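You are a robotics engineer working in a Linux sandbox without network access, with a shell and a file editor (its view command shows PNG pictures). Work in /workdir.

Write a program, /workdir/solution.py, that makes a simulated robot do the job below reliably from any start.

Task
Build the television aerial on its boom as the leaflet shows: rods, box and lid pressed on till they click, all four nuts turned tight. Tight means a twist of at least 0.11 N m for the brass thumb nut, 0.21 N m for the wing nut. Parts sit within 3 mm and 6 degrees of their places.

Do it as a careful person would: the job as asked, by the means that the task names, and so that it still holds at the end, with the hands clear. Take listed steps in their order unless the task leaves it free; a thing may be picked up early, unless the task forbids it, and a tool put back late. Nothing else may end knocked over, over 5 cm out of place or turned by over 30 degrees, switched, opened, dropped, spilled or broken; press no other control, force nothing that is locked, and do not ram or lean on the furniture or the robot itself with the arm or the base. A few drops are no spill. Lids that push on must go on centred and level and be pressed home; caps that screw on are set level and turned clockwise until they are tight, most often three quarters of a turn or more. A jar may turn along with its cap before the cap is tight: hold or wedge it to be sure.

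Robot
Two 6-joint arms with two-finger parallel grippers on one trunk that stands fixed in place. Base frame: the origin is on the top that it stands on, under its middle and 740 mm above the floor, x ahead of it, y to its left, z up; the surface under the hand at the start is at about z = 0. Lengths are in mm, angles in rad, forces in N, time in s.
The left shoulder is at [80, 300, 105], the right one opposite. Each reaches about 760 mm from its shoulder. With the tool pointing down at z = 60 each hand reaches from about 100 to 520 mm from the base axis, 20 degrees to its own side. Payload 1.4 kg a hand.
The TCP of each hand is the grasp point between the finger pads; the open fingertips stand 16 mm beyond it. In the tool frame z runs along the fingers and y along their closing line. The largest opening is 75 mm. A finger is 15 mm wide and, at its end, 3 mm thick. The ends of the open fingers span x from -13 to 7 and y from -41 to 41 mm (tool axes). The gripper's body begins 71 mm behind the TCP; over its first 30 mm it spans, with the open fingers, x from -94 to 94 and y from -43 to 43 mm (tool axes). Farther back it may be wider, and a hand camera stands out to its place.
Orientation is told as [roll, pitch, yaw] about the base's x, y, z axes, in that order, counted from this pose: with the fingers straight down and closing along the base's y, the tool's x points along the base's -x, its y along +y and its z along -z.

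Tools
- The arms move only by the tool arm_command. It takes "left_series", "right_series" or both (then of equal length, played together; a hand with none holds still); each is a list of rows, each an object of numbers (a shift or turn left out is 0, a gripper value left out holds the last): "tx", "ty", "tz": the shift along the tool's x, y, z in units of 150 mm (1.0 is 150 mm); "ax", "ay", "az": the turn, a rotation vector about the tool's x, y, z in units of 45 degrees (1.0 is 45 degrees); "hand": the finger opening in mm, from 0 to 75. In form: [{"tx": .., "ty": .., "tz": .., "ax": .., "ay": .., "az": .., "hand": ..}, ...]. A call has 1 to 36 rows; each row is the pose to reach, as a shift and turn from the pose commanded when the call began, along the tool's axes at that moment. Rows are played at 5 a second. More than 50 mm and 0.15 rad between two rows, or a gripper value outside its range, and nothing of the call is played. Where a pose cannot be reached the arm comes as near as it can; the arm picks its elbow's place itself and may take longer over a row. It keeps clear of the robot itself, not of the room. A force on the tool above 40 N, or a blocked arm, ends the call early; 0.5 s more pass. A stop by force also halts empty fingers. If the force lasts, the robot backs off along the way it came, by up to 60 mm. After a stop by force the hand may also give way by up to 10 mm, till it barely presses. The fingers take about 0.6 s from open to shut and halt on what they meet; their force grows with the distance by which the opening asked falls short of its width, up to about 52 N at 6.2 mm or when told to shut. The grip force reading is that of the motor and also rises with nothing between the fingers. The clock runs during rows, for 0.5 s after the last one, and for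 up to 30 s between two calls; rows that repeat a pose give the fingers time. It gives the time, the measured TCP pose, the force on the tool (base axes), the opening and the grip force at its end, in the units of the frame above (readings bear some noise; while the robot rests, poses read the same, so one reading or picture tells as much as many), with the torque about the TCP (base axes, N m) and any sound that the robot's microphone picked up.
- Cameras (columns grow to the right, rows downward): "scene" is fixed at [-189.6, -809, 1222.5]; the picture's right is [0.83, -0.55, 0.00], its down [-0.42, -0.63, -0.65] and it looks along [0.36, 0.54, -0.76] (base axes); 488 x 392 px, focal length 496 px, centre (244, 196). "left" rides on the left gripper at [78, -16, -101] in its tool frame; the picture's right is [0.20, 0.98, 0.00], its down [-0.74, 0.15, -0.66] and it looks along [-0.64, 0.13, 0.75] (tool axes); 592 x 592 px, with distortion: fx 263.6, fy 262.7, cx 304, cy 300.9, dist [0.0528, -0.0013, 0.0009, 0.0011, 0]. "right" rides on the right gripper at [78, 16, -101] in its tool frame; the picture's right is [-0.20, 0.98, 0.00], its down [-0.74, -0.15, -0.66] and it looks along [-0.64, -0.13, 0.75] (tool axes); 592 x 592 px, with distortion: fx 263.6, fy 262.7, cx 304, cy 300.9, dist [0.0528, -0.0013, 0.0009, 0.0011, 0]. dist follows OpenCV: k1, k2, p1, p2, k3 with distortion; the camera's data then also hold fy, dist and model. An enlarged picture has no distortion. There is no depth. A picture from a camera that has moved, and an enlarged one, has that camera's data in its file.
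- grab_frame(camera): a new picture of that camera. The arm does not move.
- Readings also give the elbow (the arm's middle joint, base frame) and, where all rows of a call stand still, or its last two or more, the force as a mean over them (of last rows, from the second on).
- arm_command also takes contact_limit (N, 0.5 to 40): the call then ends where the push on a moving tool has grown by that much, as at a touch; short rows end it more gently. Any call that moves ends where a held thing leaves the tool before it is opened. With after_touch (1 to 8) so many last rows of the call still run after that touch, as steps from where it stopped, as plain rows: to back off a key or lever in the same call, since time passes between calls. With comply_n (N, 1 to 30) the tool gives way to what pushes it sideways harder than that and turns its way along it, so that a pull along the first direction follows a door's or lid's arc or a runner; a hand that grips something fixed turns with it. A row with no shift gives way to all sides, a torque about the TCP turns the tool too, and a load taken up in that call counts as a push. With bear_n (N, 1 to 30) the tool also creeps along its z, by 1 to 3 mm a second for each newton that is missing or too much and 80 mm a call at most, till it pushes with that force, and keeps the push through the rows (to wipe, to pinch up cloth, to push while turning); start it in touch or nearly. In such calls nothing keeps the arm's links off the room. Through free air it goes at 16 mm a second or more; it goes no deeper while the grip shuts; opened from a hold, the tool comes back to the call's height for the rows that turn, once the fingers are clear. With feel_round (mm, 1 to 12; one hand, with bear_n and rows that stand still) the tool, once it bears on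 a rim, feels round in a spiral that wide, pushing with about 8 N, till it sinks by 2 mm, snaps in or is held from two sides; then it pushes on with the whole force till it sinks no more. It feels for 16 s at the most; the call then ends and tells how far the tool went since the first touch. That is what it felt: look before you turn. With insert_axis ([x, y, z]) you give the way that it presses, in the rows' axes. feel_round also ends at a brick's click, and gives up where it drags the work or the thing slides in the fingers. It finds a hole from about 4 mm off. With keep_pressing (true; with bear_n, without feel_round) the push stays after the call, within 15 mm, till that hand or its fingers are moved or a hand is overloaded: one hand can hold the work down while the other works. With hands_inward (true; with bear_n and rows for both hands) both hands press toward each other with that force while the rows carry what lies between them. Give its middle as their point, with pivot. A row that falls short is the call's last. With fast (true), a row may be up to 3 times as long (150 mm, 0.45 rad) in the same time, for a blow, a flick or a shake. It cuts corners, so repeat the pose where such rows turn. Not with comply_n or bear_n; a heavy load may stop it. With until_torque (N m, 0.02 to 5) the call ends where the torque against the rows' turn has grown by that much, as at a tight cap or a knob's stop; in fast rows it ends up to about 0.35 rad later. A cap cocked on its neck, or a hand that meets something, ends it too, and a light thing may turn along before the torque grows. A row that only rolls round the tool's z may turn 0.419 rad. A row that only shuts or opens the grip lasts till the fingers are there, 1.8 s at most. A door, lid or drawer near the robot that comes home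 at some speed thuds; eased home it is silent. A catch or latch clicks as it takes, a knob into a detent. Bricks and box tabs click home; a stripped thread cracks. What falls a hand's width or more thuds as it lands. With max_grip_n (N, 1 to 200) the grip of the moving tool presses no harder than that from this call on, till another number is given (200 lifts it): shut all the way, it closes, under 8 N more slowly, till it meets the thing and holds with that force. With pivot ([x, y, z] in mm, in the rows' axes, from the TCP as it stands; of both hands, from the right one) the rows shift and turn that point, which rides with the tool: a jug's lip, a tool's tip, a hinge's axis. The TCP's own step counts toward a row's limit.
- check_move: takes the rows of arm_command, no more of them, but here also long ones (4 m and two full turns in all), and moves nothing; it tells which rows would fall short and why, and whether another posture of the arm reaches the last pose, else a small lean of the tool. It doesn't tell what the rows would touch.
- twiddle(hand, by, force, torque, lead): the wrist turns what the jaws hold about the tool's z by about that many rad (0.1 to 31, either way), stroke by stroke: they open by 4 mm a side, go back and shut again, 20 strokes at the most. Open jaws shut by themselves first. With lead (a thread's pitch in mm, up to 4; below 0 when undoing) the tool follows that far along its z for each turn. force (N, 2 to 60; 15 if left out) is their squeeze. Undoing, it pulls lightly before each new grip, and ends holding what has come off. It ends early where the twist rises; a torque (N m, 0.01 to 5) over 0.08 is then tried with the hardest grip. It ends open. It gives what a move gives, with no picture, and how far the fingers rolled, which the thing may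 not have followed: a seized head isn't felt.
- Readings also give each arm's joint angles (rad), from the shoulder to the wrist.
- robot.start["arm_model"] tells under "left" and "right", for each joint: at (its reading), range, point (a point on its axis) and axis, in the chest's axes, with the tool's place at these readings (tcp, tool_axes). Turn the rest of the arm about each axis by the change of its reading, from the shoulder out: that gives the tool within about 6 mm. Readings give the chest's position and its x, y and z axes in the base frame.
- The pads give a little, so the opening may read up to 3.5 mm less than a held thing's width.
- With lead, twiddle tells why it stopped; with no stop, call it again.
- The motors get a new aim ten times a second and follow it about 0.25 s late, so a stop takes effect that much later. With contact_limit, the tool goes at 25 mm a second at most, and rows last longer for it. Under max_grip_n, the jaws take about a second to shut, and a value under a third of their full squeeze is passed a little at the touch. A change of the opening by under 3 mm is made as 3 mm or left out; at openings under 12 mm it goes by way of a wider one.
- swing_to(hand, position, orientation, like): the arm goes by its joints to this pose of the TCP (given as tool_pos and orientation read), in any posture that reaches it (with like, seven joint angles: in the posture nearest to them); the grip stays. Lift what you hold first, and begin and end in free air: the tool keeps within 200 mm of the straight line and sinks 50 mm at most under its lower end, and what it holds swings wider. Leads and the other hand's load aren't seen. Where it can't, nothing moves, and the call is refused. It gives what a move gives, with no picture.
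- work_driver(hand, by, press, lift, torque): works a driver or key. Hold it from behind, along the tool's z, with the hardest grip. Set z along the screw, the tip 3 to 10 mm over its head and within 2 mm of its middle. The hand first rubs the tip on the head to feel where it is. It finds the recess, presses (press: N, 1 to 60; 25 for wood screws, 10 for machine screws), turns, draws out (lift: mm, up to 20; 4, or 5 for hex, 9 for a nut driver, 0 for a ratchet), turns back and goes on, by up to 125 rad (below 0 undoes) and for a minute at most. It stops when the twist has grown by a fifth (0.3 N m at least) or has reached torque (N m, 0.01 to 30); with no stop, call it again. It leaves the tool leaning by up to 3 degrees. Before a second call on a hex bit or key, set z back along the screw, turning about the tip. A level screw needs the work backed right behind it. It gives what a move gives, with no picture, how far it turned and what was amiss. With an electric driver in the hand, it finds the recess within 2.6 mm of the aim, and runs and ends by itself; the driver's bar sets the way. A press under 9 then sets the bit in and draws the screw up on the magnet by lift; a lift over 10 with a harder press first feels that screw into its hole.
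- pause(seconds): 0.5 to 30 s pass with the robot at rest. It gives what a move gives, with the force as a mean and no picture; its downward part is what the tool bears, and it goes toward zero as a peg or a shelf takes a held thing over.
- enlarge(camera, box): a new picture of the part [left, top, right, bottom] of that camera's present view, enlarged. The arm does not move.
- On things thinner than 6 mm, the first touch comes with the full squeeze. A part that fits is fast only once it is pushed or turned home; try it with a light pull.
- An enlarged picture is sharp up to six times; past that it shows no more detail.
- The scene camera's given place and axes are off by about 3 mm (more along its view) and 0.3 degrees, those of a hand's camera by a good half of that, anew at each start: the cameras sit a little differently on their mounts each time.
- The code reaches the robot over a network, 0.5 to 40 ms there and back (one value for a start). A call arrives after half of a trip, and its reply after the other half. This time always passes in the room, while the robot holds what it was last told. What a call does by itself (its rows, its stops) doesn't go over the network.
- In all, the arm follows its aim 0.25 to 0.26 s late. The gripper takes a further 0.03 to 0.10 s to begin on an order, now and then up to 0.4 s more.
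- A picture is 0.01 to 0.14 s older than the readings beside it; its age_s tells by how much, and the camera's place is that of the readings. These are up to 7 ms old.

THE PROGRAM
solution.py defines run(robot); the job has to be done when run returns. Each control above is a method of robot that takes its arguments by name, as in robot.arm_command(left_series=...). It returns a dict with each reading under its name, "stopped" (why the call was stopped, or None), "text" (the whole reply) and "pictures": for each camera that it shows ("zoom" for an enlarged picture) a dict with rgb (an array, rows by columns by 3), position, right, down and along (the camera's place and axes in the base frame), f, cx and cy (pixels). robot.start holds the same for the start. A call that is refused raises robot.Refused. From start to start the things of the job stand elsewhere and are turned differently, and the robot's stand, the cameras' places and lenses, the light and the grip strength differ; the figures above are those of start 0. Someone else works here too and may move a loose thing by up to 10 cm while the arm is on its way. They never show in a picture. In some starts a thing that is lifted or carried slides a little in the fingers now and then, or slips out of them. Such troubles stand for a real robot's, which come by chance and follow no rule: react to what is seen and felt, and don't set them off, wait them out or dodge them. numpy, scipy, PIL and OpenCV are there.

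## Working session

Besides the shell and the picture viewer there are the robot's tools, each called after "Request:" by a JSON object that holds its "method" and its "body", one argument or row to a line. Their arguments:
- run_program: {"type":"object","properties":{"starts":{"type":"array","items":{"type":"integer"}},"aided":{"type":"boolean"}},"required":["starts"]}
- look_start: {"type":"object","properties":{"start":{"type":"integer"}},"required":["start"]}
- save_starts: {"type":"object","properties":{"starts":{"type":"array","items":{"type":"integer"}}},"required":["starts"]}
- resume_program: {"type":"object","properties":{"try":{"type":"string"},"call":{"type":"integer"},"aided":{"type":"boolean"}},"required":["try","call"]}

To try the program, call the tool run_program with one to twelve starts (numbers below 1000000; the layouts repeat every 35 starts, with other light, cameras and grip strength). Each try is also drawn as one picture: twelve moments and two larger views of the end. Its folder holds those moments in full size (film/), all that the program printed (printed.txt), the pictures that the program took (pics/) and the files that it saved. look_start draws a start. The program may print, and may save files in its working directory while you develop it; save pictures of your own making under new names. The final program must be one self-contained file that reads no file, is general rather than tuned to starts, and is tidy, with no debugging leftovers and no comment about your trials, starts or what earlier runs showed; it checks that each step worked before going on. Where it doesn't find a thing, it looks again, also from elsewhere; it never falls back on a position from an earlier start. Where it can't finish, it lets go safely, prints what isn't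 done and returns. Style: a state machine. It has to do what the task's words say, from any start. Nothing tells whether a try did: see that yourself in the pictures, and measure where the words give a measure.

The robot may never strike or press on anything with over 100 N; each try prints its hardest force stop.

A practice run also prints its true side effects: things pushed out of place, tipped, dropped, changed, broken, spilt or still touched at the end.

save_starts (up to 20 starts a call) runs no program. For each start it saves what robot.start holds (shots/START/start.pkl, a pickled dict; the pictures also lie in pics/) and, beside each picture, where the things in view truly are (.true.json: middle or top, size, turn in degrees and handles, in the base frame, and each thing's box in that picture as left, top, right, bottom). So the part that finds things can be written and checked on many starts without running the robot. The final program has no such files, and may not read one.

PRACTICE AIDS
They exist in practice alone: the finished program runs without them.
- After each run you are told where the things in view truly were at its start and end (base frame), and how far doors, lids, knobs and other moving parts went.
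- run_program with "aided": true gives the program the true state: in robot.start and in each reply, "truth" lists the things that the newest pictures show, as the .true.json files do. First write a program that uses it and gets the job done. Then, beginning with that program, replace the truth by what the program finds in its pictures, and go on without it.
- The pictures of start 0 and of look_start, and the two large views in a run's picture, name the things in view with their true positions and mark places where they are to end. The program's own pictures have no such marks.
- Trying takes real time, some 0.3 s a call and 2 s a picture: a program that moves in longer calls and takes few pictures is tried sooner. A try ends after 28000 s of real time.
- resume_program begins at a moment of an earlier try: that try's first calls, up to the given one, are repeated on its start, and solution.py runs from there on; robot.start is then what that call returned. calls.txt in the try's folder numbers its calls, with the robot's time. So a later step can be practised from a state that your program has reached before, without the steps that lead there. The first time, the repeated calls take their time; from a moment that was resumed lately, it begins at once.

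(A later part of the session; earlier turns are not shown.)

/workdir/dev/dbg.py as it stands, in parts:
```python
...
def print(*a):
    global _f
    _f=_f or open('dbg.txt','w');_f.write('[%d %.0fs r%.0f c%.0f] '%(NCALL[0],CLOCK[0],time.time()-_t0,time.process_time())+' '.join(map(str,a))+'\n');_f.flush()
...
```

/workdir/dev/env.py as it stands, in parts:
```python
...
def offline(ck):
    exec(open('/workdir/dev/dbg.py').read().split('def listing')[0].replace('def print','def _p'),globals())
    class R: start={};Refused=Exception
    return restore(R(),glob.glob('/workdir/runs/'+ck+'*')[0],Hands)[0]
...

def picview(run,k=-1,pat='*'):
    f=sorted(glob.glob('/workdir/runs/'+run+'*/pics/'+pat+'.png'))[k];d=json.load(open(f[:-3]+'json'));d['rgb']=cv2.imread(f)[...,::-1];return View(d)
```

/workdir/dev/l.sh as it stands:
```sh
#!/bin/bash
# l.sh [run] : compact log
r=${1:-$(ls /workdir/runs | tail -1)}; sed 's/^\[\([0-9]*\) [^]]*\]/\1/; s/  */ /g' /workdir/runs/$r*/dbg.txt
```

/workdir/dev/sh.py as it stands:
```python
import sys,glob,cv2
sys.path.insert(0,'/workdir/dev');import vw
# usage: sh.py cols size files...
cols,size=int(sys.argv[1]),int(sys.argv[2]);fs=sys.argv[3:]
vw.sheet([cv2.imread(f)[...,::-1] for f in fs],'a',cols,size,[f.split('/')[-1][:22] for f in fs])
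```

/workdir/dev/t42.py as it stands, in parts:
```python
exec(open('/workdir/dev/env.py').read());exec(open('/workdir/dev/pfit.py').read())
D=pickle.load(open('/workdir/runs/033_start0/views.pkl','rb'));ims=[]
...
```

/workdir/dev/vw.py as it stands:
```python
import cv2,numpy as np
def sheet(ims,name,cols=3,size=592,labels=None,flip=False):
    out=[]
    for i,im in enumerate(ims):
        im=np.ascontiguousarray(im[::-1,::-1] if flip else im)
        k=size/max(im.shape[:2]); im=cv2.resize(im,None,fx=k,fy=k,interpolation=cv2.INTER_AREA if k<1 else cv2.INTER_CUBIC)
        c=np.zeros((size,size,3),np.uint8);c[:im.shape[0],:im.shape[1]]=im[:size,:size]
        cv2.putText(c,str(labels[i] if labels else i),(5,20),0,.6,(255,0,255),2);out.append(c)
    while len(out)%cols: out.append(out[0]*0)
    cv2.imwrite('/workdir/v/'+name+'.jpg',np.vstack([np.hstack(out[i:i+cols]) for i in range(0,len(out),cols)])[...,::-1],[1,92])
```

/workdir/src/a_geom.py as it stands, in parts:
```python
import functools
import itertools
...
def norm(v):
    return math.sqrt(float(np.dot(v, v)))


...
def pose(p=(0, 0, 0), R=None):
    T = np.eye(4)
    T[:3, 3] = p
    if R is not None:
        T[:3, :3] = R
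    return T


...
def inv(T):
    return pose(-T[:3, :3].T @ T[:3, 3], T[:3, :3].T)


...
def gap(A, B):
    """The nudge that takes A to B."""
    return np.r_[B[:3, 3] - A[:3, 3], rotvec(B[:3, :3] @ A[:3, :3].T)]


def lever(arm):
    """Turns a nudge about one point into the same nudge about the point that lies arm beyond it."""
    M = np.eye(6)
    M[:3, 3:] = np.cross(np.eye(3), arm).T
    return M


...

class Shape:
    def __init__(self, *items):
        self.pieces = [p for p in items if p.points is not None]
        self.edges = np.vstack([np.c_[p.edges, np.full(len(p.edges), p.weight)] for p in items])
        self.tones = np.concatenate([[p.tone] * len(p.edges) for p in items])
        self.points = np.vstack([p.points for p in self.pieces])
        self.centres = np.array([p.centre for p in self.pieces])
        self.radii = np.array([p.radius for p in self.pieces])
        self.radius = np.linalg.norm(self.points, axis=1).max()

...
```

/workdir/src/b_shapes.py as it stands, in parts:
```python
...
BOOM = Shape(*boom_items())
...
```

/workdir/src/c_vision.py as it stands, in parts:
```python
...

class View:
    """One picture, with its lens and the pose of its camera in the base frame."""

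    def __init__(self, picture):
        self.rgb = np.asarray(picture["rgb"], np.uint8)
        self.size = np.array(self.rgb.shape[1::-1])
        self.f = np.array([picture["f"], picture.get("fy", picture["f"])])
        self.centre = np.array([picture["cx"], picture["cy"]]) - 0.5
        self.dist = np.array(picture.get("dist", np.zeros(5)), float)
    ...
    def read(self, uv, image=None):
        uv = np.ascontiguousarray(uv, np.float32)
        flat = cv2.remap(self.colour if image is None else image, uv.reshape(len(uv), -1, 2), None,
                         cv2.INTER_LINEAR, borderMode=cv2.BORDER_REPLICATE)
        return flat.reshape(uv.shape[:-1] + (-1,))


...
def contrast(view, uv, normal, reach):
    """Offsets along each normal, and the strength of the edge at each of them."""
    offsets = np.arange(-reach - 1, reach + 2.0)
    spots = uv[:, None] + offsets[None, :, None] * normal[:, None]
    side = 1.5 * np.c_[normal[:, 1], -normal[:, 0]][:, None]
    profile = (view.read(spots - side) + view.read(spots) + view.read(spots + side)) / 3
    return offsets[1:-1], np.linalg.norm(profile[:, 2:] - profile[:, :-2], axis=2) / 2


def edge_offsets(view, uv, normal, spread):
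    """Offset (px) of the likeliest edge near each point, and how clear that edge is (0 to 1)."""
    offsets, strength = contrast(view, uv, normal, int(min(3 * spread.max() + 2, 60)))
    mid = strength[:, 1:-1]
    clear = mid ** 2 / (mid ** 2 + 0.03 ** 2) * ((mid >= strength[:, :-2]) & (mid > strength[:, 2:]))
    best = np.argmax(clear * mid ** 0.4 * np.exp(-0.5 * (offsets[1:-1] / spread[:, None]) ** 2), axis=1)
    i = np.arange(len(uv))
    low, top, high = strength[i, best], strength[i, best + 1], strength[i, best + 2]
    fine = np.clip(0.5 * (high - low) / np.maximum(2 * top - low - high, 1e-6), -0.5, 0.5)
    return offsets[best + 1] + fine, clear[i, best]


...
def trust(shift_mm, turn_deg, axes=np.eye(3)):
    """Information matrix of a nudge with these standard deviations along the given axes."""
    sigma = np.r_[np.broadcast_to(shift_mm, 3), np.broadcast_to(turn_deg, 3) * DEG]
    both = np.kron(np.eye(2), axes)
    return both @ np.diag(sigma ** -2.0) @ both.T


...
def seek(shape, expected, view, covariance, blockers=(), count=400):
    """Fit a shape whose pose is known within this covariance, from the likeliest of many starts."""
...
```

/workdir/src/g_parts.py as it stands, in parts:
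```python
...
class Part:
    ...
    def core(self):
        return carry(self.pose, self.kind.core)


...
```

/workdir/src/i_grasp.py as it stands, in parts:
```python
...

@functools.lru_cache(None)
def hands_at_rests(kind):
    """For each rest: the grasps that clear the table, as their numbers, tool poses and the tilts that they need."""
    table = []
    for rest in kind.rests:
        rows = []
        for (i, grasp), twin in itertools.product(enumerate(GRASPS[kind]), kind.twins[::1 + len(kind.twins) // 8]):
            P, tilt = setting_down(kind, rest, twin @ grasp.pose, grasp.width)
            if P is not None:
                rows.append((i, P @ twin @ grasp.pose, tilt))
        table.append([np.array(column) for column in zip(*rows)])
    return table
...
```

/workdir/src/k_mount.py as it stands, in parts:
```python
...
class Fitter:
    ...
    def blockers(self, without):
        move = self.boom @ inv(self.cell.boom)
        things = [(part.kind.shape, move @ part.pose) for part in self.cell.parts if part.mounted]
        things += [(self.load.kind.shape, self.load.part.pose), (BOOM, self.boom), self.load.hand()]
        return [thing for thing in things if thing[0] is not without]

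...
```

View /workdir/runs/034_start0/film.png

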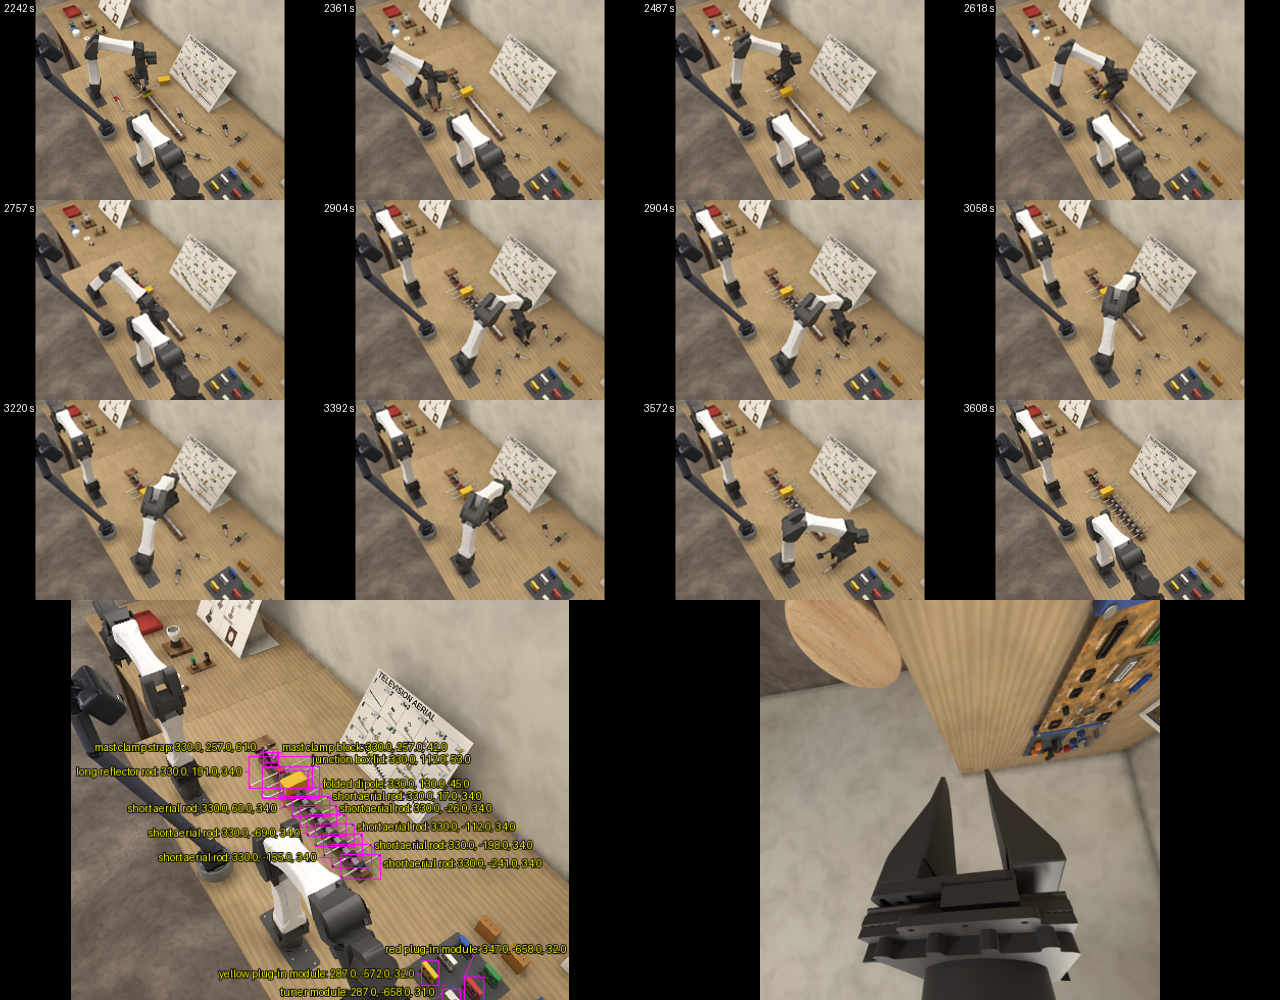

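```bash
cd /workdir; dev/l.sh 034 | awk '$1>=1398 && $1<=1520' | cut -c1-170; echo; dev/l.sh 034 | awk '$1>=1838 && $1<=1912' | cut -c1-170;  echo; dev/l.sh 034 | awk '$1>=2204 && $1<=2250' | cut -c1-170
```

```text
1400 look 0.71 [-1.6 -0.3 3.1 -0.7 -0. -0.5] guide 0.72 [ 0.3 -1.7 0.7] off [ 0. 3.8 26.3 -0.2 -0.5 -0.5] T[328, 194, 62] 90 0
1402 look 0.74 [-1.5 -0.3 3.3 -0.8 -0.6 -0.4] guide 0.8 [-0.2 -1.7 0.7] off [ 0.6 0.4 14. -0.2 0.4 -0.2] T[329, 189, 49] 90 0
1407 look 0.74 [-1.6 -0.3 3.3 -0.7 -0.7 -0.4] guide 0.84 [-0.1 -1.7 0.7] off [-0.2 -1.4 14.1 -0.4 0.7 -0.2] T[328, 188, 49] 90 0
1411 look 0.74 [-1.5 -0.3 3.3 -0.7 -0.8 -0.4] guide 0.84 [-0.1 -1.7 0.7] off [ 0.2 -0.6 14. -0.2 0.7 -0.1] T[329, 188, 49] 90 0
1414 look 0.73 [-1.5 -0.3 3.3 -0.8 -0.9 -0.4] guide 0.85 [-0.2 -1.7 0.7] off [ 0.4 -0.3 14. -0.2 0.8 -0.2] T[329, 189, 49] 90 0
1416 look 0.77 [-1.5 -0.3 3.4 -0.6 -0.8 -0.2] guide 0.84 [-0.6 -1.7 0.7] off [-0.6 -0.5 9.4 0.3 1.8 -0. ] T[328, 189, 45] 90 1
1416 MISS [-1.4 -0.7] (1, 1)
1424 look 0.73 [-1.5 -0.3 3.4 -0.6 -0.8 -0.4] guide 0.84 [ 0.5 -1.5 -0.5] off [-0.4 -1. 14.1 0. 0.9 -0.2] T[329, 189, 48] 90 0
1430 look 0.78 [-1.5 -0.3 3.3 -0.5 -0.6 -0. ] guide 0.84 [ 0.3 -1.6 -0.5] off [ 1.8 0.4 13.2 0.7 0.2 0.1] T[331, 190, 47] 90 1
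1433 look 0.79 [-1.5 -0.3 3.4 -0.7 -0.6 -0.2] guide 0.85 [ 0.3 -1.6 -0.4] off [ 1.2 -0.2 13.2 0.2 0.3 -0.1] T[330, 189, 47] 90 1
1435 look 0.72 [-1.5 -0.3 3.4 -0.6 -0.9 -0.4] guide 0.85 [-0.4 -1.6 -0.4] off [ 0.4 0.3 6.2 0.7 1.9 -0.2] T[329, 190, 40] 90 1
1437 look 0.74 [-1.6 -0.2 3.5 -0.6 -0.8 -0.3] guide 0.89 [ 0.3 -1.6 -0.4] off [ 0.6 -0. 4.4 -0. -0.4 -0.1] T[330, 190, 39] 90 1
1437 MISS [ 0.6 -0. ] (0, 1)
1439 look 0.7 [-1.5 -0.3 3.4 -0.6 -0.8 -0.3] guide 0.88 [ 0.3 -1.6 -0.4] off [-1.1 0.5 11.4 0.1 0.2 0. ] T[328, 190, 46] 90 1
1445 look 0.79 [-1.5 -0.3 3.4 -0.5 -0.7 -0.1] guide 0.87 [ 0.4 -1.6 -0.4] off [ 0.9 0.6 13.4 0.2 -0.8 0.2] T[330, 190, 48] 90 2
1447 look 0.73 [-1.5 -0.3 3.4 -0.6 -0.8 -0.3] guide 0.85 [-0.7 -1.6 -0.4] off [ 0.4 1. 6.4 0.6 0.7 -0. ] T[329, 190, 41] 90 1
1449 look 0.74 [-1.4 -0.3 3.5 -0.7 -1.5 -0.3] guide 0.88 [ 0.3 -1.6 -0.5] off [ 0.1 0.7 1. 0.1 0.3 -0. ] T[329, 190, 35] 90 1
1449 > press reflector
1461 pressed False p [341.1 189.1 46.5] F [-1.4 2. 0.7] aim-m [ 1. 1. -5. 8. -1. 1.] gap 15.4
1461 press: the reflector has not clicked
1461 > recover reflector
1462 > recover_load reflector
1464 > put_down reflector
1464 dest ([125.0, 125.0, 11.0], 0)
1470 true T[116, 126, 14] 0 0
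1470 > choose reflector
1470 chain reflector [125. 125. 16.] tilt 0 cost 0.00 left w 16 z [ 0. 0. -1.] M
1470 > approach reflector
1472 refind reflector 0.71 moved [ 1.22 0.21 0.27 -0.23 -0.18 -0.09] vs rest [ 0.27 -0.23 -0.18]
1472 hold.follow [ 1.22 0.21 0.27 -0.23 -0.18 -0.09] floor 0.2 score 0.71
1472 > pick reflector
1474 hold.follow [-1.75 0.1 1.89 -0.17 0.37 -0.42] floor 2.0 score 0.69
1475 settled [-0.15 0.63 -0.46] -> [-0.15 0.63 -0.46 0.24 0.02 0.05] calls 0 F [ 0.1 -1.2 -1.2]
1478 held reflector True [0.7, 0.7] G [ 0.4 -0.1 0.4 -0.1 0.2 -0.3] gap 15.2
1478 > fit reflector
1481 look 0.76 [ 0.5 -0.3 0.1 -0.4 0.2 -0.6] guide 0.72 [-0.5 -2.2 0.4] off [ 0.6 2.6 26.1 -0.2 -0.4 0.2] T[329, 193, 62] 91 0
1483 look 0.74 [ 0.6 -0.3 0.3 -0.5 -0.4 -0.5] guide 0.8 [-0.1 -2.2 0.4] off [-0.1 1. 13.4 -0.1 0.6 0.2] T[329, 189, 48] 90 0
1488 look 0.71 [ 0.6 -0.3 0.3 -0.5 -0.6 -0.6] guide 0.84 [ 0.2 -2.2 0.4] off [-0.6 -1.6 13.5 -0.5 0.8 -0.1] T[328, 187, 48] 90 0
1491 look 0.73 [ 0.6 -0.2 0.3 -0.5 -0.6 -0.5] guide 0.85 [ 0.1 -2.2 0.4] off [-0.1 -0.4 13.4 -0.1 0.7 -0.1] T[329, 189, 48] 90 0
1493 look 0.72 [ 0.6 -0.2 0.4 -0.4 -0.6 -0.5] guide 0.87 [-0.8 -2.2 0.4] off [ 0.4 -0.2 7.4 0.4 1.8 -0.1] T[329, 189, 42] 90 1
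1495 look 0.76 [ 0.6 -0.2 0.4 -0.4 -0.6 -0.4] guide 0.87 [-0.2 -2.2 0.4] off [ 0.9 -0.5 4.3 -0.3 -0.3 0.2] T[329, 188, 40] 90 1
1495 MISS [ 0.9 -0.5] (0, 1)
1497 look 0.71 [ 0.6 -0.2 0.4 -0.4 -0.6 -0.5] guide 0.86 [-0.1 -2.2 0.3] off [-0.8 1.1 11.6 0.2 0.4 -0.2] T[328, 191, 47] 90 1
1506 look 0.76 [ 0.5 -0.2 0.4 -0.2 -0.4 -0.3] guide 0.86 [ 0.2 -2.2 0.3] off [ 0.7 0.7 13.9 0.2 -0.5 0. ] T[329, 190, 49] 90 1
1508 look 0.7 [ 0.6 -0.3 0.4 -0.4 -0.6 -0.4] guide 0.84 [-0.9 -2.1 0.3] off [0.8 0.9 5. 0.6 1.2 0. ] T[329, 190, 40] 90 1
1510 look 0.71 [ 0.6 -0.3 0.6 -0.4 -1.2 -0.4] guide 0.86 [ 0.3 -2.1 0.3] off [ 0.4 0.6 2.1 -0.1 0.1 -0.1] T[329, 190, 37] 90 2
1510 > press reflector
1515 ! arm_command None {'heard': 'snap'}
1516 pressed True snap p [339.2 189.6 48.2] F [ 0.2 1. -1.5] aim-m [ 0. -8. -6. 11. -7. 5.] gap 15.2
1516 > release reflector
1518 > check_seat reflector
1519 at_seat [ 0.6 -0.1 -1.4 0.6 0.9 0. ] [0.71, 0.86, 0.86, 0.71]
1519 > tick_off reflector
1519 true T[330, 191, 34] 90 0
1519 > choose reflector
1519 chain rod [186. 0. 5.] tilt 89 cost 4.25 right w 6 z [-0.01 0.01 -1. ] 
1519 > approach rod

1839 look 0.72 [ 0.8 -0. -0.1 -0.5 0.3 -0. ] guide 0.86 [ 1.3 -1.2 -0.2] off [-3.8 0.7 26. -0.2 1.1 0. ] T[324, -68, 61] 90 1
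1841 look 0.67 [ 1. -0.1 -0.2 -0.6 0.2 0.1] guide 0.72 [-1.7 -3.7 -0.2] off [ 2.6 1.6 12.5 -0. 0.3 0. ] T[331, -72, 48] 90 1
1847 look 0.65 [ 0.9 -0.2 -0.1 -0.9 0.2 0. ] guide 0.69 [-1.5 -3.6 -0.2] off [-1. -0.8 13.3 -0.8 0.8 -0.1] T[327, -75, 49] 90 0
1853 look 0.64 [ 1.1 -0.1 -0.3 -0.6 -0.1 -0.1] guide 0.71 [-1.6 -3.6 -0.2] off [ 2.1 1.1 12.6 -0.1 0.4 -0.2] T[330, -72, 48] 90 1
1860 look 0.67 [ 1.2 -0. -0.3 -0.6 -0.2 -0.2] guide 0.73 [-1.8 -4.1 -0.2] off [ 0.6 0.1 12.9 -0.4 0.8 -0.4] T[329, -74, 49] 90 0
1862 look 0.65 [ 1.1 -0. -0.3 -0.6 -0.1 -0.3] guide 0.71 [-1.6 -4.2 -0.2] off [ 0. -0. 8.1 -0.8 1.2 -0.4] T[328, -74, 44] 90 0
1864 look 0.66 [ 1.3 -0.2 0. -0.8 -1.4 -0.4] guide 0.68 [-1. -4. -0.3] off [ 0.6 0.6 4.2 0.1 0.9 -0.1] T[329, -73, 40] 90 1
1864 MISS [0.6 0.6] (0, 1)
1866 look 0.67 [ 1.2 -0.1 -0.2 -0.7 -0.6 -0.3] guide 0.65 [-0.4 -5.1 -0.3] off [-0.1 0.2 11.7 -0.2 -0.5 0.2] T[328, -73, 48] 90 2
1874 look 0.65 [ 1.2 -0. -0.2 -0.6 -0.2 -0.3] guide 0.69 [-0.7 -5.2 -0.3] off [ 0.7 0.8 14.6 0.2 -1.4 0.2] T[329, -73, 50] 90 3
1879 look 0.64 [ 1.2 -0.1 -0.3 -0.7 -0.3 -0.2] guide 0.68 [-0.7 -5.2 -0.3] off [ 0.2 -0.5 14.6 -0.2 -1.3 0.2] T[328, -74, 50] 90 2
1881 look 0.65 [ 1.2 -0. -0.2 -0.7 -0. -0.3] guide 0.69 [ 0.2 -5.2 -0.3] off [-1.4 -0.9 8.9 -0.8 -0.8 0.2] T[327, -75, 44] 90 1
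1881 MISS [-2.5 -0.7] (1, 1)
1888 look 0.66 [ 1.1 -0.1 -0.2 -0.6 -0.1 -0.2] guide 0.76 [ 0.1 -6. -1.9] off [-1. 0.5 13.3 -0.2 -1.2 0.3] T[328, -74, 47] 90 2
1893 look 0.65 [ 1.1 -0.1 -0.2 -0.7 -0. -0.2] guide 0.76 [ 0.3 -5.7 -1.9] off [-0.3 -1.1 13.2 -0.7 -1.7 0.3] T[329, -76, 47] 90 2
1897 look 0.66 [ 0.9 -0.2 0. -1.3 0.1 -1.8] guide 0.78 [ 0.2 -5.8 -1.9] off [ 0.1 -0.9 13.2 -1.2 -2. -1.4] T[329, -75, 47] 90 2
1900 look 0.64 [ 0.9 -0.2 0. -1.4 0.2 -1.7] guide 0.76 [ 0.6 -5.6 -1.9] off [ 0.4 -0.1 13.6 -0.8 -2.3 0.1] T[330, -74, 47] 92 2
1902 look 0.67 [ 0.9 -0.1 -0. -0.7 0.3 -0. ] guide 0.75 [ 0.8 -5.6 -1.9] off [-0.4 -0.3 6.7 -0.7 -1.5 1.8] T[329, -75, 40] 92 1
1904 look 0.66 [ 1. -0.2 -0.1 -0.8 0.3 -0.1] guide 0.73 [ 0.2 -5. -1.9] off [ 0.5 -0.4 5.3 0.4 -0.3 -0.2] T[330, -75, 40] 90 1
1904 MISS [ 0.5 -0.4] (0, 1)
1906 look 0.64 [ 1. -0.2 -0.1 -0.8 0.2 -0.1] guide 0.7 [ 0.3 -5.3 -1.8] off [ 1. 0.2 13. 0. 0. -0.1] T[330, -74, 47] 90 1

2204 look 0.7 [ 1.1 -0.2 0.4 -0.7 -0.2 -0.1] guide 0.7 [-1.2 -4.1 -0.7] off [ 0.6 -1.9 4.6 0.8 0.9 -0.2] T[329, -76, 40] 89 1
2204 MISS [ 0.6 -1.9] (0, 1)
2205 fit: the rod does not go on
2205 > recover rod
2206 > recover_load rod
2208 > put_down rod
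2208 dest ([175.0, -105.0, 11.0], 0)
2214 true T[163, -105, 14] 89 0
2214 > choose rod
2214 chain rod [ 175. -105. 16.] tilt 0 cost 0.00 right w 16 z [ 0. 0. -1.] M
2214 > approach rod
2216 refind rod 0.85 moved [-2.16 -0.44 0.55 -0.59 0.54 -0.5 ] vs rest [ 0.55 -0.59 0.54]
2216 hold.follow [-2.16 -0.44 0.55 -0.59 0.54 -0.5 ] floor 0.4 score 0.79
2216 > pick rod
2218 hold.follow [ 0.04 -0.34 0.54 -0.11 0.29 0.03] floor 0.8 score 0.71
2219 settled [-0.78 -0.2 -0.33] -> [-0.78 -0.2 -0.33 -0.2 0.35 -0.08] calls 0 F [0.8 2.2 0.2]
2222 held rod True [0.74, 0.73] G [ 0.5 0. 0. -0. 0.6 -0.1] gap 15.2
2222 > fit rod
2225 look 0.75 [ 0.5 0.1 0. 0.2 0.6 -0.1] guide 0.89 [-1.6 2. -0. ] off [ 1.1 -2.2 22.8 0.1 0.4 -0.4] T[329, -71, 58] 90 1
2227 look 0.64 [ 0.8 -0. 0.2 -0.3 -1.1 -0.4] guide 0.78 [-0. -0.6 -0. ] off [-3.1 1.9 12.6 -0.6 1.8 -0.2] T[325, -67, 48] 90 1
2230 look 0.66 [ 0.8 -0. -0.1 -0.4 0. -0.3] guide 0.75 [ 0.4 -0.7 -0. ] off [-0.1 0.8 11.8 -1.2 -0.3 0. ] T[328, -68, 47] 90 2
2236 look 0.64 [ 0.8 -0. -0.2 -0.4 0. -0.3] guide 0.75 [-0.1 -0.8 -0. ] off [ 0.8 0.8 13.2 -1.1 -0.6 -0.1] T[329, -68, 49] 90 2
2238 look 0.65 [ 0.8 0. -0.2 -0.4 0.2 -0.3] guide 0.71 [-0.4 -1.3 -0. ] off [ 0.4 0.6 6.9 -1.6 -0.1 0.1] T[329, -69, 42] 90 1
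2240 look 0.64 [ 0.8 -0.1 -0.1 -0.7 0.1 -0.3] guide 0.74 [-1.8 -0.1 -0. ] off [ 1.4 -0.2 -1. 0.4 -0.1 -0.3] T[330, -70, 35] 90 2
2240 > press rod
2245 ! arm_command None {'heard': 'snap'}
2246 pressed True snap p [338.3 -69.2 47.6] F [-1.6 -0.6 -2.3] aim-m [ 6. -1. -11. 15. -4. 6.] gap 15.2
2246 > release rod
2248 > check_seat rod
2249 at_seat [ 0.6 -0.5 -1.3 -0.4 0.9 0.6] [0.64, 0.74, 0.81, 0.75]
2249 > tick_off rod
2249 true T[330, -69, 34] 90 0
2249 > choose rod
2249 chain rod [ 343. -392. 7.] tilt 90 cost 3.84 right w 6 z [ 0.3 -0.4 -0.87] 
2249 > approach rod
```

```bash
cd /workdir; python dev/sh.py 3 520 runs/034_start0/d1839*guide* runs/034_start0/d1841*guide* runs/034_start0/d1860*guide* runs/034_start0/d2227*guide* runs/034_start0/d1483*guide* runs/034_start0/d1321*guide*
```

```text
(no output)
```

View /workdir/v/a.jpg

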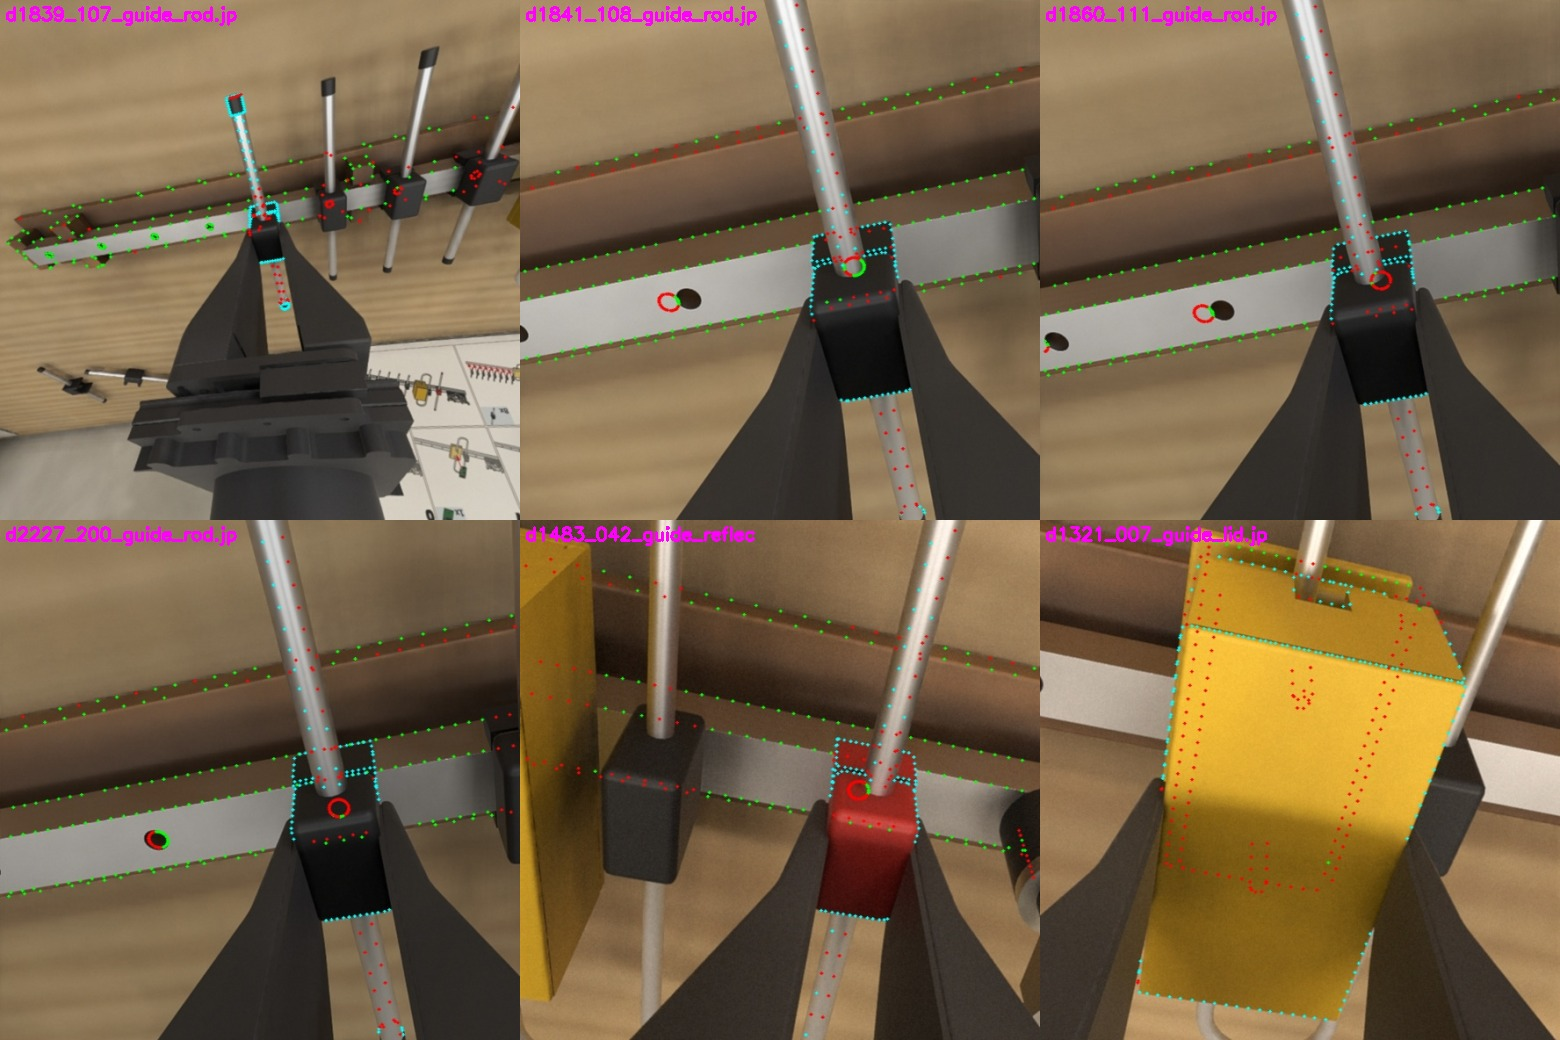

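```bash
cd /workdir; export OMP_NUM_THREADS=1 OPENBLAS_NUM_THREADS=1; ls runs/034_start0/pics | sed -n '1,8p;400,404p'; ls runs/034_start0/pics | wc -l; grep -c -E "enlarge|grab_frame" runs/034_start0/calls.txt; sed -n '1278,1290p' runs/034_start0/calls.txt; ls runs/034_start0/ck* | xargs -n1 basename | tr '\n' ' '; du -sh runs; df -h /workdir | tail -1
```

```text
1356_zoom.json
1356_zoom.png
1359_left.json
1359_left.png
1361_left.json
1361_left.png
1363_zoom.json
1363_zoom.png
2124_zoom.png
2130_zoom.json
2130_zoom.png
2133_zoom.json
2133_zoom.png
678
597
1278 2241.9 s enlarge
1279 2242.9 s swing_to
1280 2246.8 s arm_command
1281 2246.8 s grab_frame
1282 2249.0 s arm_command
1283 2249.0 s grab_frame
1284 2251.3 s arm_command
1285 2251.3 s enlarge
1286 2252.9 s arm_command
1287 2253.7 s arm_command
1288 2254.4 s arm_command
1289 2255.1 s arm_command
1290 2255.8 s arm_command
ck1278_choose_.pkl ck1281_choose_lid.pkl ck1302_choose_lid.pkl ck1316_fit_lid.pkl ck1349_choose_lid.pkl ck1367_choose_reflector.pkl ck1387_choose_reflector.pkl ck1397_fit_reflector.pkl ck1461_recover_reflector.pkl ck1470_choose_reflector.pkl ck1478_fit_reflector.pkl ck1519_choose_reflector.pkl ck1534_choose_rod.pkl ck1553_choose_rod.pkl ck1568_fit_rod.pkl ck1599_choose_rod.pkl ck1625_choose_rod.pkl ck1647_choose_rod.pkl ck1660_fit_rod.pkl ck1700_choose_rod.pkl ck1722_choose_rod.pkl ck1751_choose_rod.pkl ck1764_fit_rod.pkl ck1800_choose_rod.pkl ck1814_choose_rod.pkl ck1828_choose_rod.pkl ck1836_fit_rod.pkl ck2205_recover_rod.pkl ck2214_choose_rod.pkl ck2222_fit_rod.pkl ck2249_choose_rod.pkl ck2276_choose_rod.pkl ck2303_choose_rod.pkl ck2311_fit_rod.pkl ck2336_choose_rod.pkl ck2350_choose_rod.pkl ck2371_choose_rod.pkl ck2381_fit_rod.pkl ck2429_choose_rod.pkl ck2443_choose_rod.pkl ck2451_fit_rod.pkl ck2474_choose_rod.pkl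 ck2480_look_round_rod.pkl ck2482_choose_rod.pkl ck2511_choose_rod.pkl ck2525_choose_rod.pkl ck2543_fit_rod.pkl ck2562_choose_rod.pkl 1.7G	runs
/dev/vda        252G  3.1G   79G   4% /
```

```bash
cd /workdir; export OMP_NUM_THREADS=1 OPENBLAS_NUM_THREADS=1; python - <<'E'
def sub(f,a,b,n=1):
    s=open('/workdir/'+f).read(); assert s.count(a)>=1,(f,a); open('/workdir/'+f,'w').write(s.replace(a,b,n))
sub('src/c_vision.py','''    """Offsets along each normal, and the strength of the edge at each of them."""''','''    """Offsets along each normal, with the strength of the edge and the rise in brightness at each of them."""''')
sub('src/c_vision.py','''    return offsets[1:-1], np.linalg.norm(profile[:, 2:] - profile[:, :-2], axis=2) / 2
''','''    change = (profile[:, 2:] - profile[:, :-2]) / 2
    return offsets[1:-1], np.linalg.norm(change, axis=2), change[..., 0]
''')
sub('src/c_vision.py','''    """Offset (px) of the likeliest edge near each point, and how clear that edge is (0 to 1)."""
    offsets, strength = contrast''','''    """Offset (px) of the likeliest edge near each point, and how clear that edge is (0 to 1).

    On a logarithmic scale a blurred edge is steepest on its dark side; that shift is taken out."""
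    offsets, strength, rise = contrast''')
sub('src/c_vision.py','return offsets[best + 1] + fine, clear[i, best]','return offsets[best + 1] + fine + BLUR * rise[i, best + 1], clear[i, best]')
sub('src/c_vision.py','class View:','''BLUR = 1.8                                   # variance of the pictures' blur, square px


class View:''')
sub('src/a_geom.py','''        self.pieces = [p for p''','''        self.items = items
        self.pieces = [p for p''')
sub('src/a_geom.py','''class Shape:''','''def shifted(item, offset):
    item = copy.copy(item)
    item.edges = item.edges + np.r_[offset, offset, np.zeros(7)]
    if item.points is not None:
        item.points, item.triangles, item.centre = item.points + offset, item.triangles + offset, item.centre + offset
        item.planes = item.planes - np.outer(item.planes[:, :3] @ offset, (0, 0, 0, 1))
    return item


class Shape:''')
sub('src/a_geom.py','import functools','import copy\nimport functools')
s=open('dev/env.py').read();s=s[:s.index('def picview')]+'''def pic(run,n):
    f=glob.glob('/workdir/runs/%s*/pics/%03d_*.png'%(run,n))
    if not f: return None
    f=f[0];d=json.load(open(f[:-3]+'json'));d['rgb']=cv2.imread(f)[...,::-1];return View(d)
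''';open('dev/env.py','w').write(s)
E
grep -n "shifted" src/*.py | cut -c1-110; cat > dev/t43.py <<'E'
exec(open('/workdir/dev/env.py').read())
cks=[('034',n) for n in (1349,1519,1599,1700,1800,2249,2336,2429,2474,2562)]+[(f.split('/')[3][:3],int(f.split('/ck')[1][:4])) for f in sorted(glob.glob('/workdir/runs/0[23]*/ck*done*'))]
for run,n in cks:
    cell=offline('%s*/ck%04d'%(run,n));arm=cell.active;v=pic(run,n) or pic(run,n-1)
    if v is None: print(run,n,'no pic');continue
    v.pose=arm.pose@arm.mount
    part=min((p for p in cell.parts if p.mounted),key=lambda p:norm(p.core[:2]-arm.pose[:2,3])-.3*p.core[2]);place=part.pose;out=[]
    for BLUR in (0,1.8,3):
        bl=cell.blockers(arm,part);about=lever(cell.boom[:3,3]-place[:3,3])
        b=seek(BOOM,cell.boom,v,about@np.linalg.inv(trust(2,.6))@about.T,[t for t in bl if t[0] is not BOOM]+[(part.kind.shape,place)])
        P=b.pose@inv(cell.boom)@place;f=seek(part.kind.shape,P,v,np.linalg.inv(trust(1.5,2)),bl,400)
        out+=[gap(P,f.pose)[:3].round(1),'%.2f %.2f'%(b.score,f.score)]
    print(run,n,part.kind.name,*out)
E
python dev/t43.py
```

```text
src/a_geom.py:72:    """T shifted by d[:3] and turned by d[3:] about its own origin, along the outer axes."""
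src/a_geom.py:174:def shifted(item, offset):
src/c_vision.py:250:    """The poses at which the shape matches best, when shifted across the view by up to re
src/c_vision.py:253:    return [swung(view, *shifted) for _, shifted in sorted(found, key=lambda item: -item[0
src/g_parts.py:161:    for _, shifted, kind, number in sorted(guesses, key=lambda guess: -guess[0]):
src/g_parts.py:164:            found = fit_lying(kind, kind.dropped(swung(view, *shifted), view, floor), view,
034 1349 no pic
034 1519 reflector [0.7 2.4 0.1] 0.23 0.32 [ 0.9  3.1 -0.4] 0.23 0.39 [ 0.6  3.2 -0. ] 0.24 0.43
034 1599 rod [2.2 2.6 0.5] 0.29 0.46 [2.1 2.6 0.6] 0.30 0.47 [ 1.8  2.6 -0.6] 0.30 0.47
034 1700 rod [ 1.1 -0.1  3.4] 0.08 0.23 [ 1.2 -0.3  3.3] 0.08 0.21 [ 3.  -0.3  1.3] 0.09 0.21
034 1800 rod [ 2.1 -1.3  1.3] 0.07 0.21 [ 2.2 -1.3  1.2] 0.07 0.22 [1.3 0.  0.7] 0.07 0.21
034 2249 no pic
034 2336 rod [-3.1 -4.2 -2.1] 0.06 0.19 [-1.5 -0.  -0.2] 0.07 0.18 [-2.8 -3.8 -1.6] 0.06 0.24
034 2429 rod [-0.8  1.3  3.7] 0.04 0.38 [-0.1 -2.   4.6] 0.03 0.37 [1.1 0.1 1.8] 0.03 0.37
034 2474 no pic
034 2562 rod [-0.4  3.8 -0. ] 0.15 0.12 [ 1.1  2.9 -0.7] 0.12 0.11 [-0.6  3.2  0.1] 0.12 0.13
027 387 no pic
027 598 no pic
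028 648 no pic
028 674 no pic
028 730 board [-2.5  0.5 -1.5] 0.28 0.35 [-2.9  0.4 -0.9] 0.29 0.26 [-3.   0.2  3. ] 0.30 0.31
031 725 no pic
032 763 no pic
032 903 board [3.  0.9 0.9] 0.23 0.22 [2.8 0.9 1.1] 0.23 0.23 [-3.5  1.1 -0.8] 0.22 0.24
032 1159 no pic
032 1278 thumb nut [-0.9 -1.7 -2.5] 0.38 0.30 [-1.2 -1.8 -2.4] 0.39 0.31 [-0.2 -1.9 -2.1] 0.37 0.31
```

```bash
cd /workdir; cat runs/034_start0/pics/1356_zoom.json; echo; ls runs/034_start0/pics/*.png | xargs -n1 basename | sort -n | sed 's/.png//' | sed -n '1,12p;330,340p' | tr '\n' ' '; echo; grep -E "enlarge|grab_frame" runs/034_start0/calls.txt | awk '$1>1278' | cut -d' ' -f1,4 | sed -n '1,12p' | tr '\n' ' ';  grep -E "enlarge|grab_frame" runs/034_start0/calls.txt | awk '$1>1278' | wc -l; grep -E "enlarge|grab_frame" runs/034_start0/calls.txt | tail -3
```

```text
{"position": [291.6, 40.6, 220.5], "right": [-0.9697, 0.239, 0.05], "down": [0.2122, 0.7235, 0.657], "along": [0.1209, 0.6477, -0.7523], "f": 1580.0, "cx": 305.1, "cy": 742.6, "age_s": 0.023}
1356_zoom 1359_left 1361_left 1363_zoom 1374_zoom 1376_zoom 1377_left 1382_left 1384_zoom 1394_zoom 1396_zoom 1397_left 2614_right 2616_zoom 2630_zoom 2632_zoom 2633_right 2635_zoom 2638_zoom 2640_zoom 2642_zoom 2649_zoom 
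1281 grab_frame 1283 grab_frame 1285 enlarge 1296 enlarge 1298 enlarge 1299 grab_frame 1304 grab_frame 1306 enlarge 1316 enlarge 1318 enlarge 1319 grab_frame 1321 enlarge 338
2553 3593.7 s enlarge
2555 3595.3 s enlarge
2562 3603.8 s enlarge
```

```bash
cd /workdir; export OMP_NUM_THREADS=1 OPENBLAS_NUM_THREADS=1; python - <<'E'
s=open('dev/env.py').read();s=s[:s.index('def pic(')]+'''@functools.lru_cache(None)
def _pics(run):
    d=glob.glob('/workdir/runs/%s*'%run)[0]
    calls=[int(l.split()[0]) for l in open(d+'/calls.txt') if 'enlarge' in l or 'grab_frame' in l]
    files=sorted(glob.glob(d+'/pics/*.png'),key=lambda f:int(os.path.basename(f).split('_')[0]))
    return dict(zip(calls[::-1],files[::-1]))
def pic(run,n):
    f=_pics(run).get(n)
    if not f: return None
    d=json.load(open(f[:-3]+'json'));d['rgb']=cv2.imread(f)[...,::-1];return View(d)
''';open('dev/env.py','w').write(s)
E
sed -i 's/v=pic(run,n) or pic(run,n-1)/v=pic(run,n)/' dev/t43.py; python dev/t43.py
```

```text
034 1349 lid [ 0.3  0.  -0.7] 0.81 0.93 [ 0.7  0.2 -1.5] 0.75 0.92 [ 1.2  0.5 -2.3] 0.72 0.88
034 1519 reflector [ 0.6 -0.1 -1.5] 0.86 0.71 [ 0.4 -0.2 -1.1] 0.83 0.72 [ 0.3 -0.4 -0.7] 0.84 0.74
034 1599 rod [ 0.3 -0.2 -0.4] 0.83 0.76 [-0.  -0.3  0.1] 0.81 0.73 [-0.4 -0.3  0.7] 0.76 0.68
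034 1700 rod [ 0.7 -0.2 -1.5] 0.76 0.77 [ 0.2 -0.2 -0.4] 0.78 0.76 [-0.3 -0.3  0.7] 0.73 0.71
034 1800 rod [ 0.7 -0.5 -1.4] 0.81 0.75 [ 0.  -0.6 -0. ] 0.77 0.68 [-0.3 -0.6  0.8] 0.74 0.62
034 2249 rod [ 0.6 -0.5 -1.2] 0.81 0.74 [ 0.1 -0.8 -0.2] 0.78 0.75 [-0.2 -0.9  0.4] 0.76 0.66
034 2336 rod [ 0.6 -0.7 -1.3] 0.84 0.77 [ 0.4 -1.  -0.7] 0.77 0.76 [ 0.1 -1.1 -0.1] 0.75 0.65
034 2429 rod [ 0.5 -0.5 -1.1] 0.82 0.79 [ 0.2 -0.3 -0.4] 0.72 0.74 [-0.1  0.1  0.2] 0.64 0.67
034 2474 rod [ 0.3 -0.4 -0.9] 0.79 0.76 [ 0.2 -0.4 -0.6] 0.75 0.73 [ 0.  -0.5 -0.4] 0.68 0.64
034 2562 rod [ 0.3 -0.4 -1.3] 0.76 0.73 [ 0.1 -0.4 -1. ] 0.76 0.67 [ 0.  -0.4 -0.8] 0.74 0.65
027 387 wing nut [-0.4 -0.2 -0.6] 0.53 0.31 [-0.5 -0.3 -0.3] 0.53 0.32 [-0.6 -0.1 -0.7] 0.52 0.31
027 598 wing nut [-0.4  0.6  0.3] 0.67 0.32 [-0.4  0.5  0.3] 0.66 0.32 [-0.4  0.6  0.3] 0.63 0.32
028 648 box base [ 1.6 -2.3  2.3] 0.89 0.08 [ 0.9 -0.5  1.1] 0.81 0.09 [ 3.2 -1.7  1.7] 0.80 0.10
028 674 dipole [-1.2  2.  -0.8] 0.79 0.21 [-1.1  2.2 -0.9] 0.82 0.21 [ 3.  -2.2  1.2] 0.72 0.22
028 730 board [0.1 0.7 0.2] 0.83 0.18 [-0.2  0.7  0.6] 0.81 0.18 [-0.7 -2.2 -1.1] 0.80 0.19
031 725 box base [ 1.   0.3 -1.7] 0.81 0.90 [ 0.7 -0.7 -1.1] 0.80 0.89 [ 0.5 -0.7 -0.6] 0.77 0.90
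032 763 dipole [-0.6 -0.2  1.6] 0.80 0.72 [-0.7 -0.   1.2] 0.80 0.77 [-0.8  0.3  1. ] 0.75 0.74
032 903 board [ 1.3  0.5 -2.2] 0.90 0.84 [ 1.1  0.5 -1.8] 0.90 0.81 [ 0.9  0.5 -1.3] 0.90 0.87
032 1159 thumb nut [-0.7 -3.4  6.4] 0.00 0.91 [-0.6 -3.2  6. ] 0.00 0.92 [-0.7 -3.3  6.3] 0.00 0.94
032 1278 thumb nut [ 0.1 -2.2  3.2] 0.81 0.94 [ 0.  -2.4  3.7] 0.80 0.95 [-0.  -2.5  4. ] 0.81 0.96
```

```bash
cd /workdir; export OMP_NUM_THREADS=1 OPENBLAS_NUM_THREADS=1; cat dev/pfit.py; tail -12 dev/t42.py | cut -c1-220
```

```text
import inspect
def tool_pose(r,s): return pose(r[s+'_tool_pos'],Rotation.from_euler('xyz',r[s+'_orientation']).as_matrix()@DOWN)
def nearest(shape,P,W):
    a,b=shape.edges[:,:3],shape.edges[:,3:6];d=b-a;L=(d*d).sum(1)+1e-12
    t=np.clip(((P@d.T)-(a*d).sum(1))/L,0,1)
    Q=a[None]+t[...,None]*d[None]
    dist=np.linalg.norm(Q-P[:,None],axis=2)+.05*(1-np.abs(W@(d/np.sqrt(L)[:,None]).T))
    return Q[np.arange(len(P)),dist.argmin(1)]
def pfit(mk,obs,spreads=(1.2,1,.8,.6,.4,.3,.2,.2,.15),fixed=(),sig=1.5,count=400,**init):
    """obs: list of dict(views,T,prior,E,kw,block)"""
    par={k:p.default for k,p in inspect.signature(mk).parameters.items()};par.update(init)
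    names=[k for k in par if isinstance(par[k],float) and k not in fixed];p0=np.array([par[k] for k in names])
    for sp in spreads:
        cache={}
        def sh(k,kw):
            key=(k,str(kw))
            if key not in cache: cache[key]=mk(**{**par,**kw,**({k:par[k]+.03} if k else {})})
            return cache[key]
        H=np.eye(len(names))/sig**2;g=(p0-[par[k] for k in names])/sig**2;back=[];sc=[]
        for o in obs:
            S=sh(None,o.get('kw',{}));T=o['T'];A=o['prior'].copy();a=o['prior']@gap(T,o.get('E',T));Bm=np.zeros((6,len(names)))
            for vi,v in enumerate(o['views']):
                if 'kws' in o: o['kw']=o['kws'][vi];S=sh(None,o['kw'])
                line=outline(S,T,v,o.get('block',()),count)
                if len(line.points)<5: continue
                uv,n,scale=trace(line,T,v);w=np.hypot(sp*scale,.7);off,clear=edge_offsets(v,uv,n,w)
                J=slopes(line,T,v,n);gm=J[:,:3]@T[:3,:3]
                Jp=np.stack([np.einsum('ij,ij->i',gm,nearest(sh(k,o.get('kw',{})),line.points,line.ways)-line.points)/.03 for k in names],1)
                Jp=np.clip(Jp,-2.5*scale[:,None],2.5*scale[:,None])
                wt=clear/(1+(off/(1.5*w))**2)**2/(np.hypot(.06*scale,.25)**2*count/100)
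                A+=(J.T*wt)@J;a+=J.T@(wt*off);Bm+=(J.T*wt)@Jp;H+=(Jp.T*wt)@Jp;g+=Jp.T@(wt*off)
                o['score']=np.mean(clear*(abs(off)<1.2*w));sc.append(o['score'])
            Ai=np.linalg.inv(A);H-=Bm.T@Ai@Bm;g-=Bm.T@Ai@a;back.append((Ai,a,Bm))
        d=np.linalg.solve(H,g)
        for k,x in zip(names,d): par[k]+=float(x)
        for o,(Ai,a,Bm) in zip(obs,back): o['T']=nudge(o['T'],Ai@(a-Bm@d))
    sd=np.sqrt(np.diag(np.linalg.inv(H)))
    print(mk.__name__,'score %.2f'%np.mean(sc),', '.join(f'{k}={par[k]:.2f}'+('?' if s>.2 else '') for k,s in zip(names,sd)))
    return par
for d in D:
    if d['kind']=='dipole':
        v=unpack({k:d[k] for k in('rgb','f','centre','pose','size','dist')});B=[p for p in cell.parts if p.kind is BASE][0].pose
        g=seek(BASE.shape,B,v,np.linalg.inv(trust(2,.5)),[o for o in others if o[0] is not BASE.shape]+[(DIPOLE.shape,d['T'])]);v.pose=B@inv(g.pose)@v.pose
        f=seek(dip(),d['T'],v,np.linalg.inv(trust(1,.5)),others);obs.append(dict(views=[v],T=f.pose,E=d['T'],prior=trust(.5,.4),block=others));print(round(g.score,2),round(f.score,2),gap(d['T'],f.pose)[:3])
cell=offline('032_start0/ck0735');arm=cell.active;part=[p for p in cell.parts if p.held][0]
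fs=sorted(glob.glob('/workdir/runs/032_start0/pics/*zoom.png'));print(len(fs),fs[:8])
for k in (1,4,6,8):
    v=picview('032',k,'*zoom');v.pose=arm.pose@arm.mount;hand=[(gripper(14),arm.pose)]
    f=seek(dip(),part.pose,v,np.linalg.inv(trust(1.5,1.)),hand);print(f.score);obs.append(dict(views=[v],T=f.pose,E=f.pose,prior=trust(3,2.),block=hand))
par=pfit(dip,obs,fixed=('ex','r'));S=dip(**par);ims+=[drawfit(o['views'][0],S,o['T'],o.get('block',()),size=470,count=300) for o in (obs[2],obs[4],obs[7],obs[8],obs[10])]
sheet(ims,'a',4,470)
```

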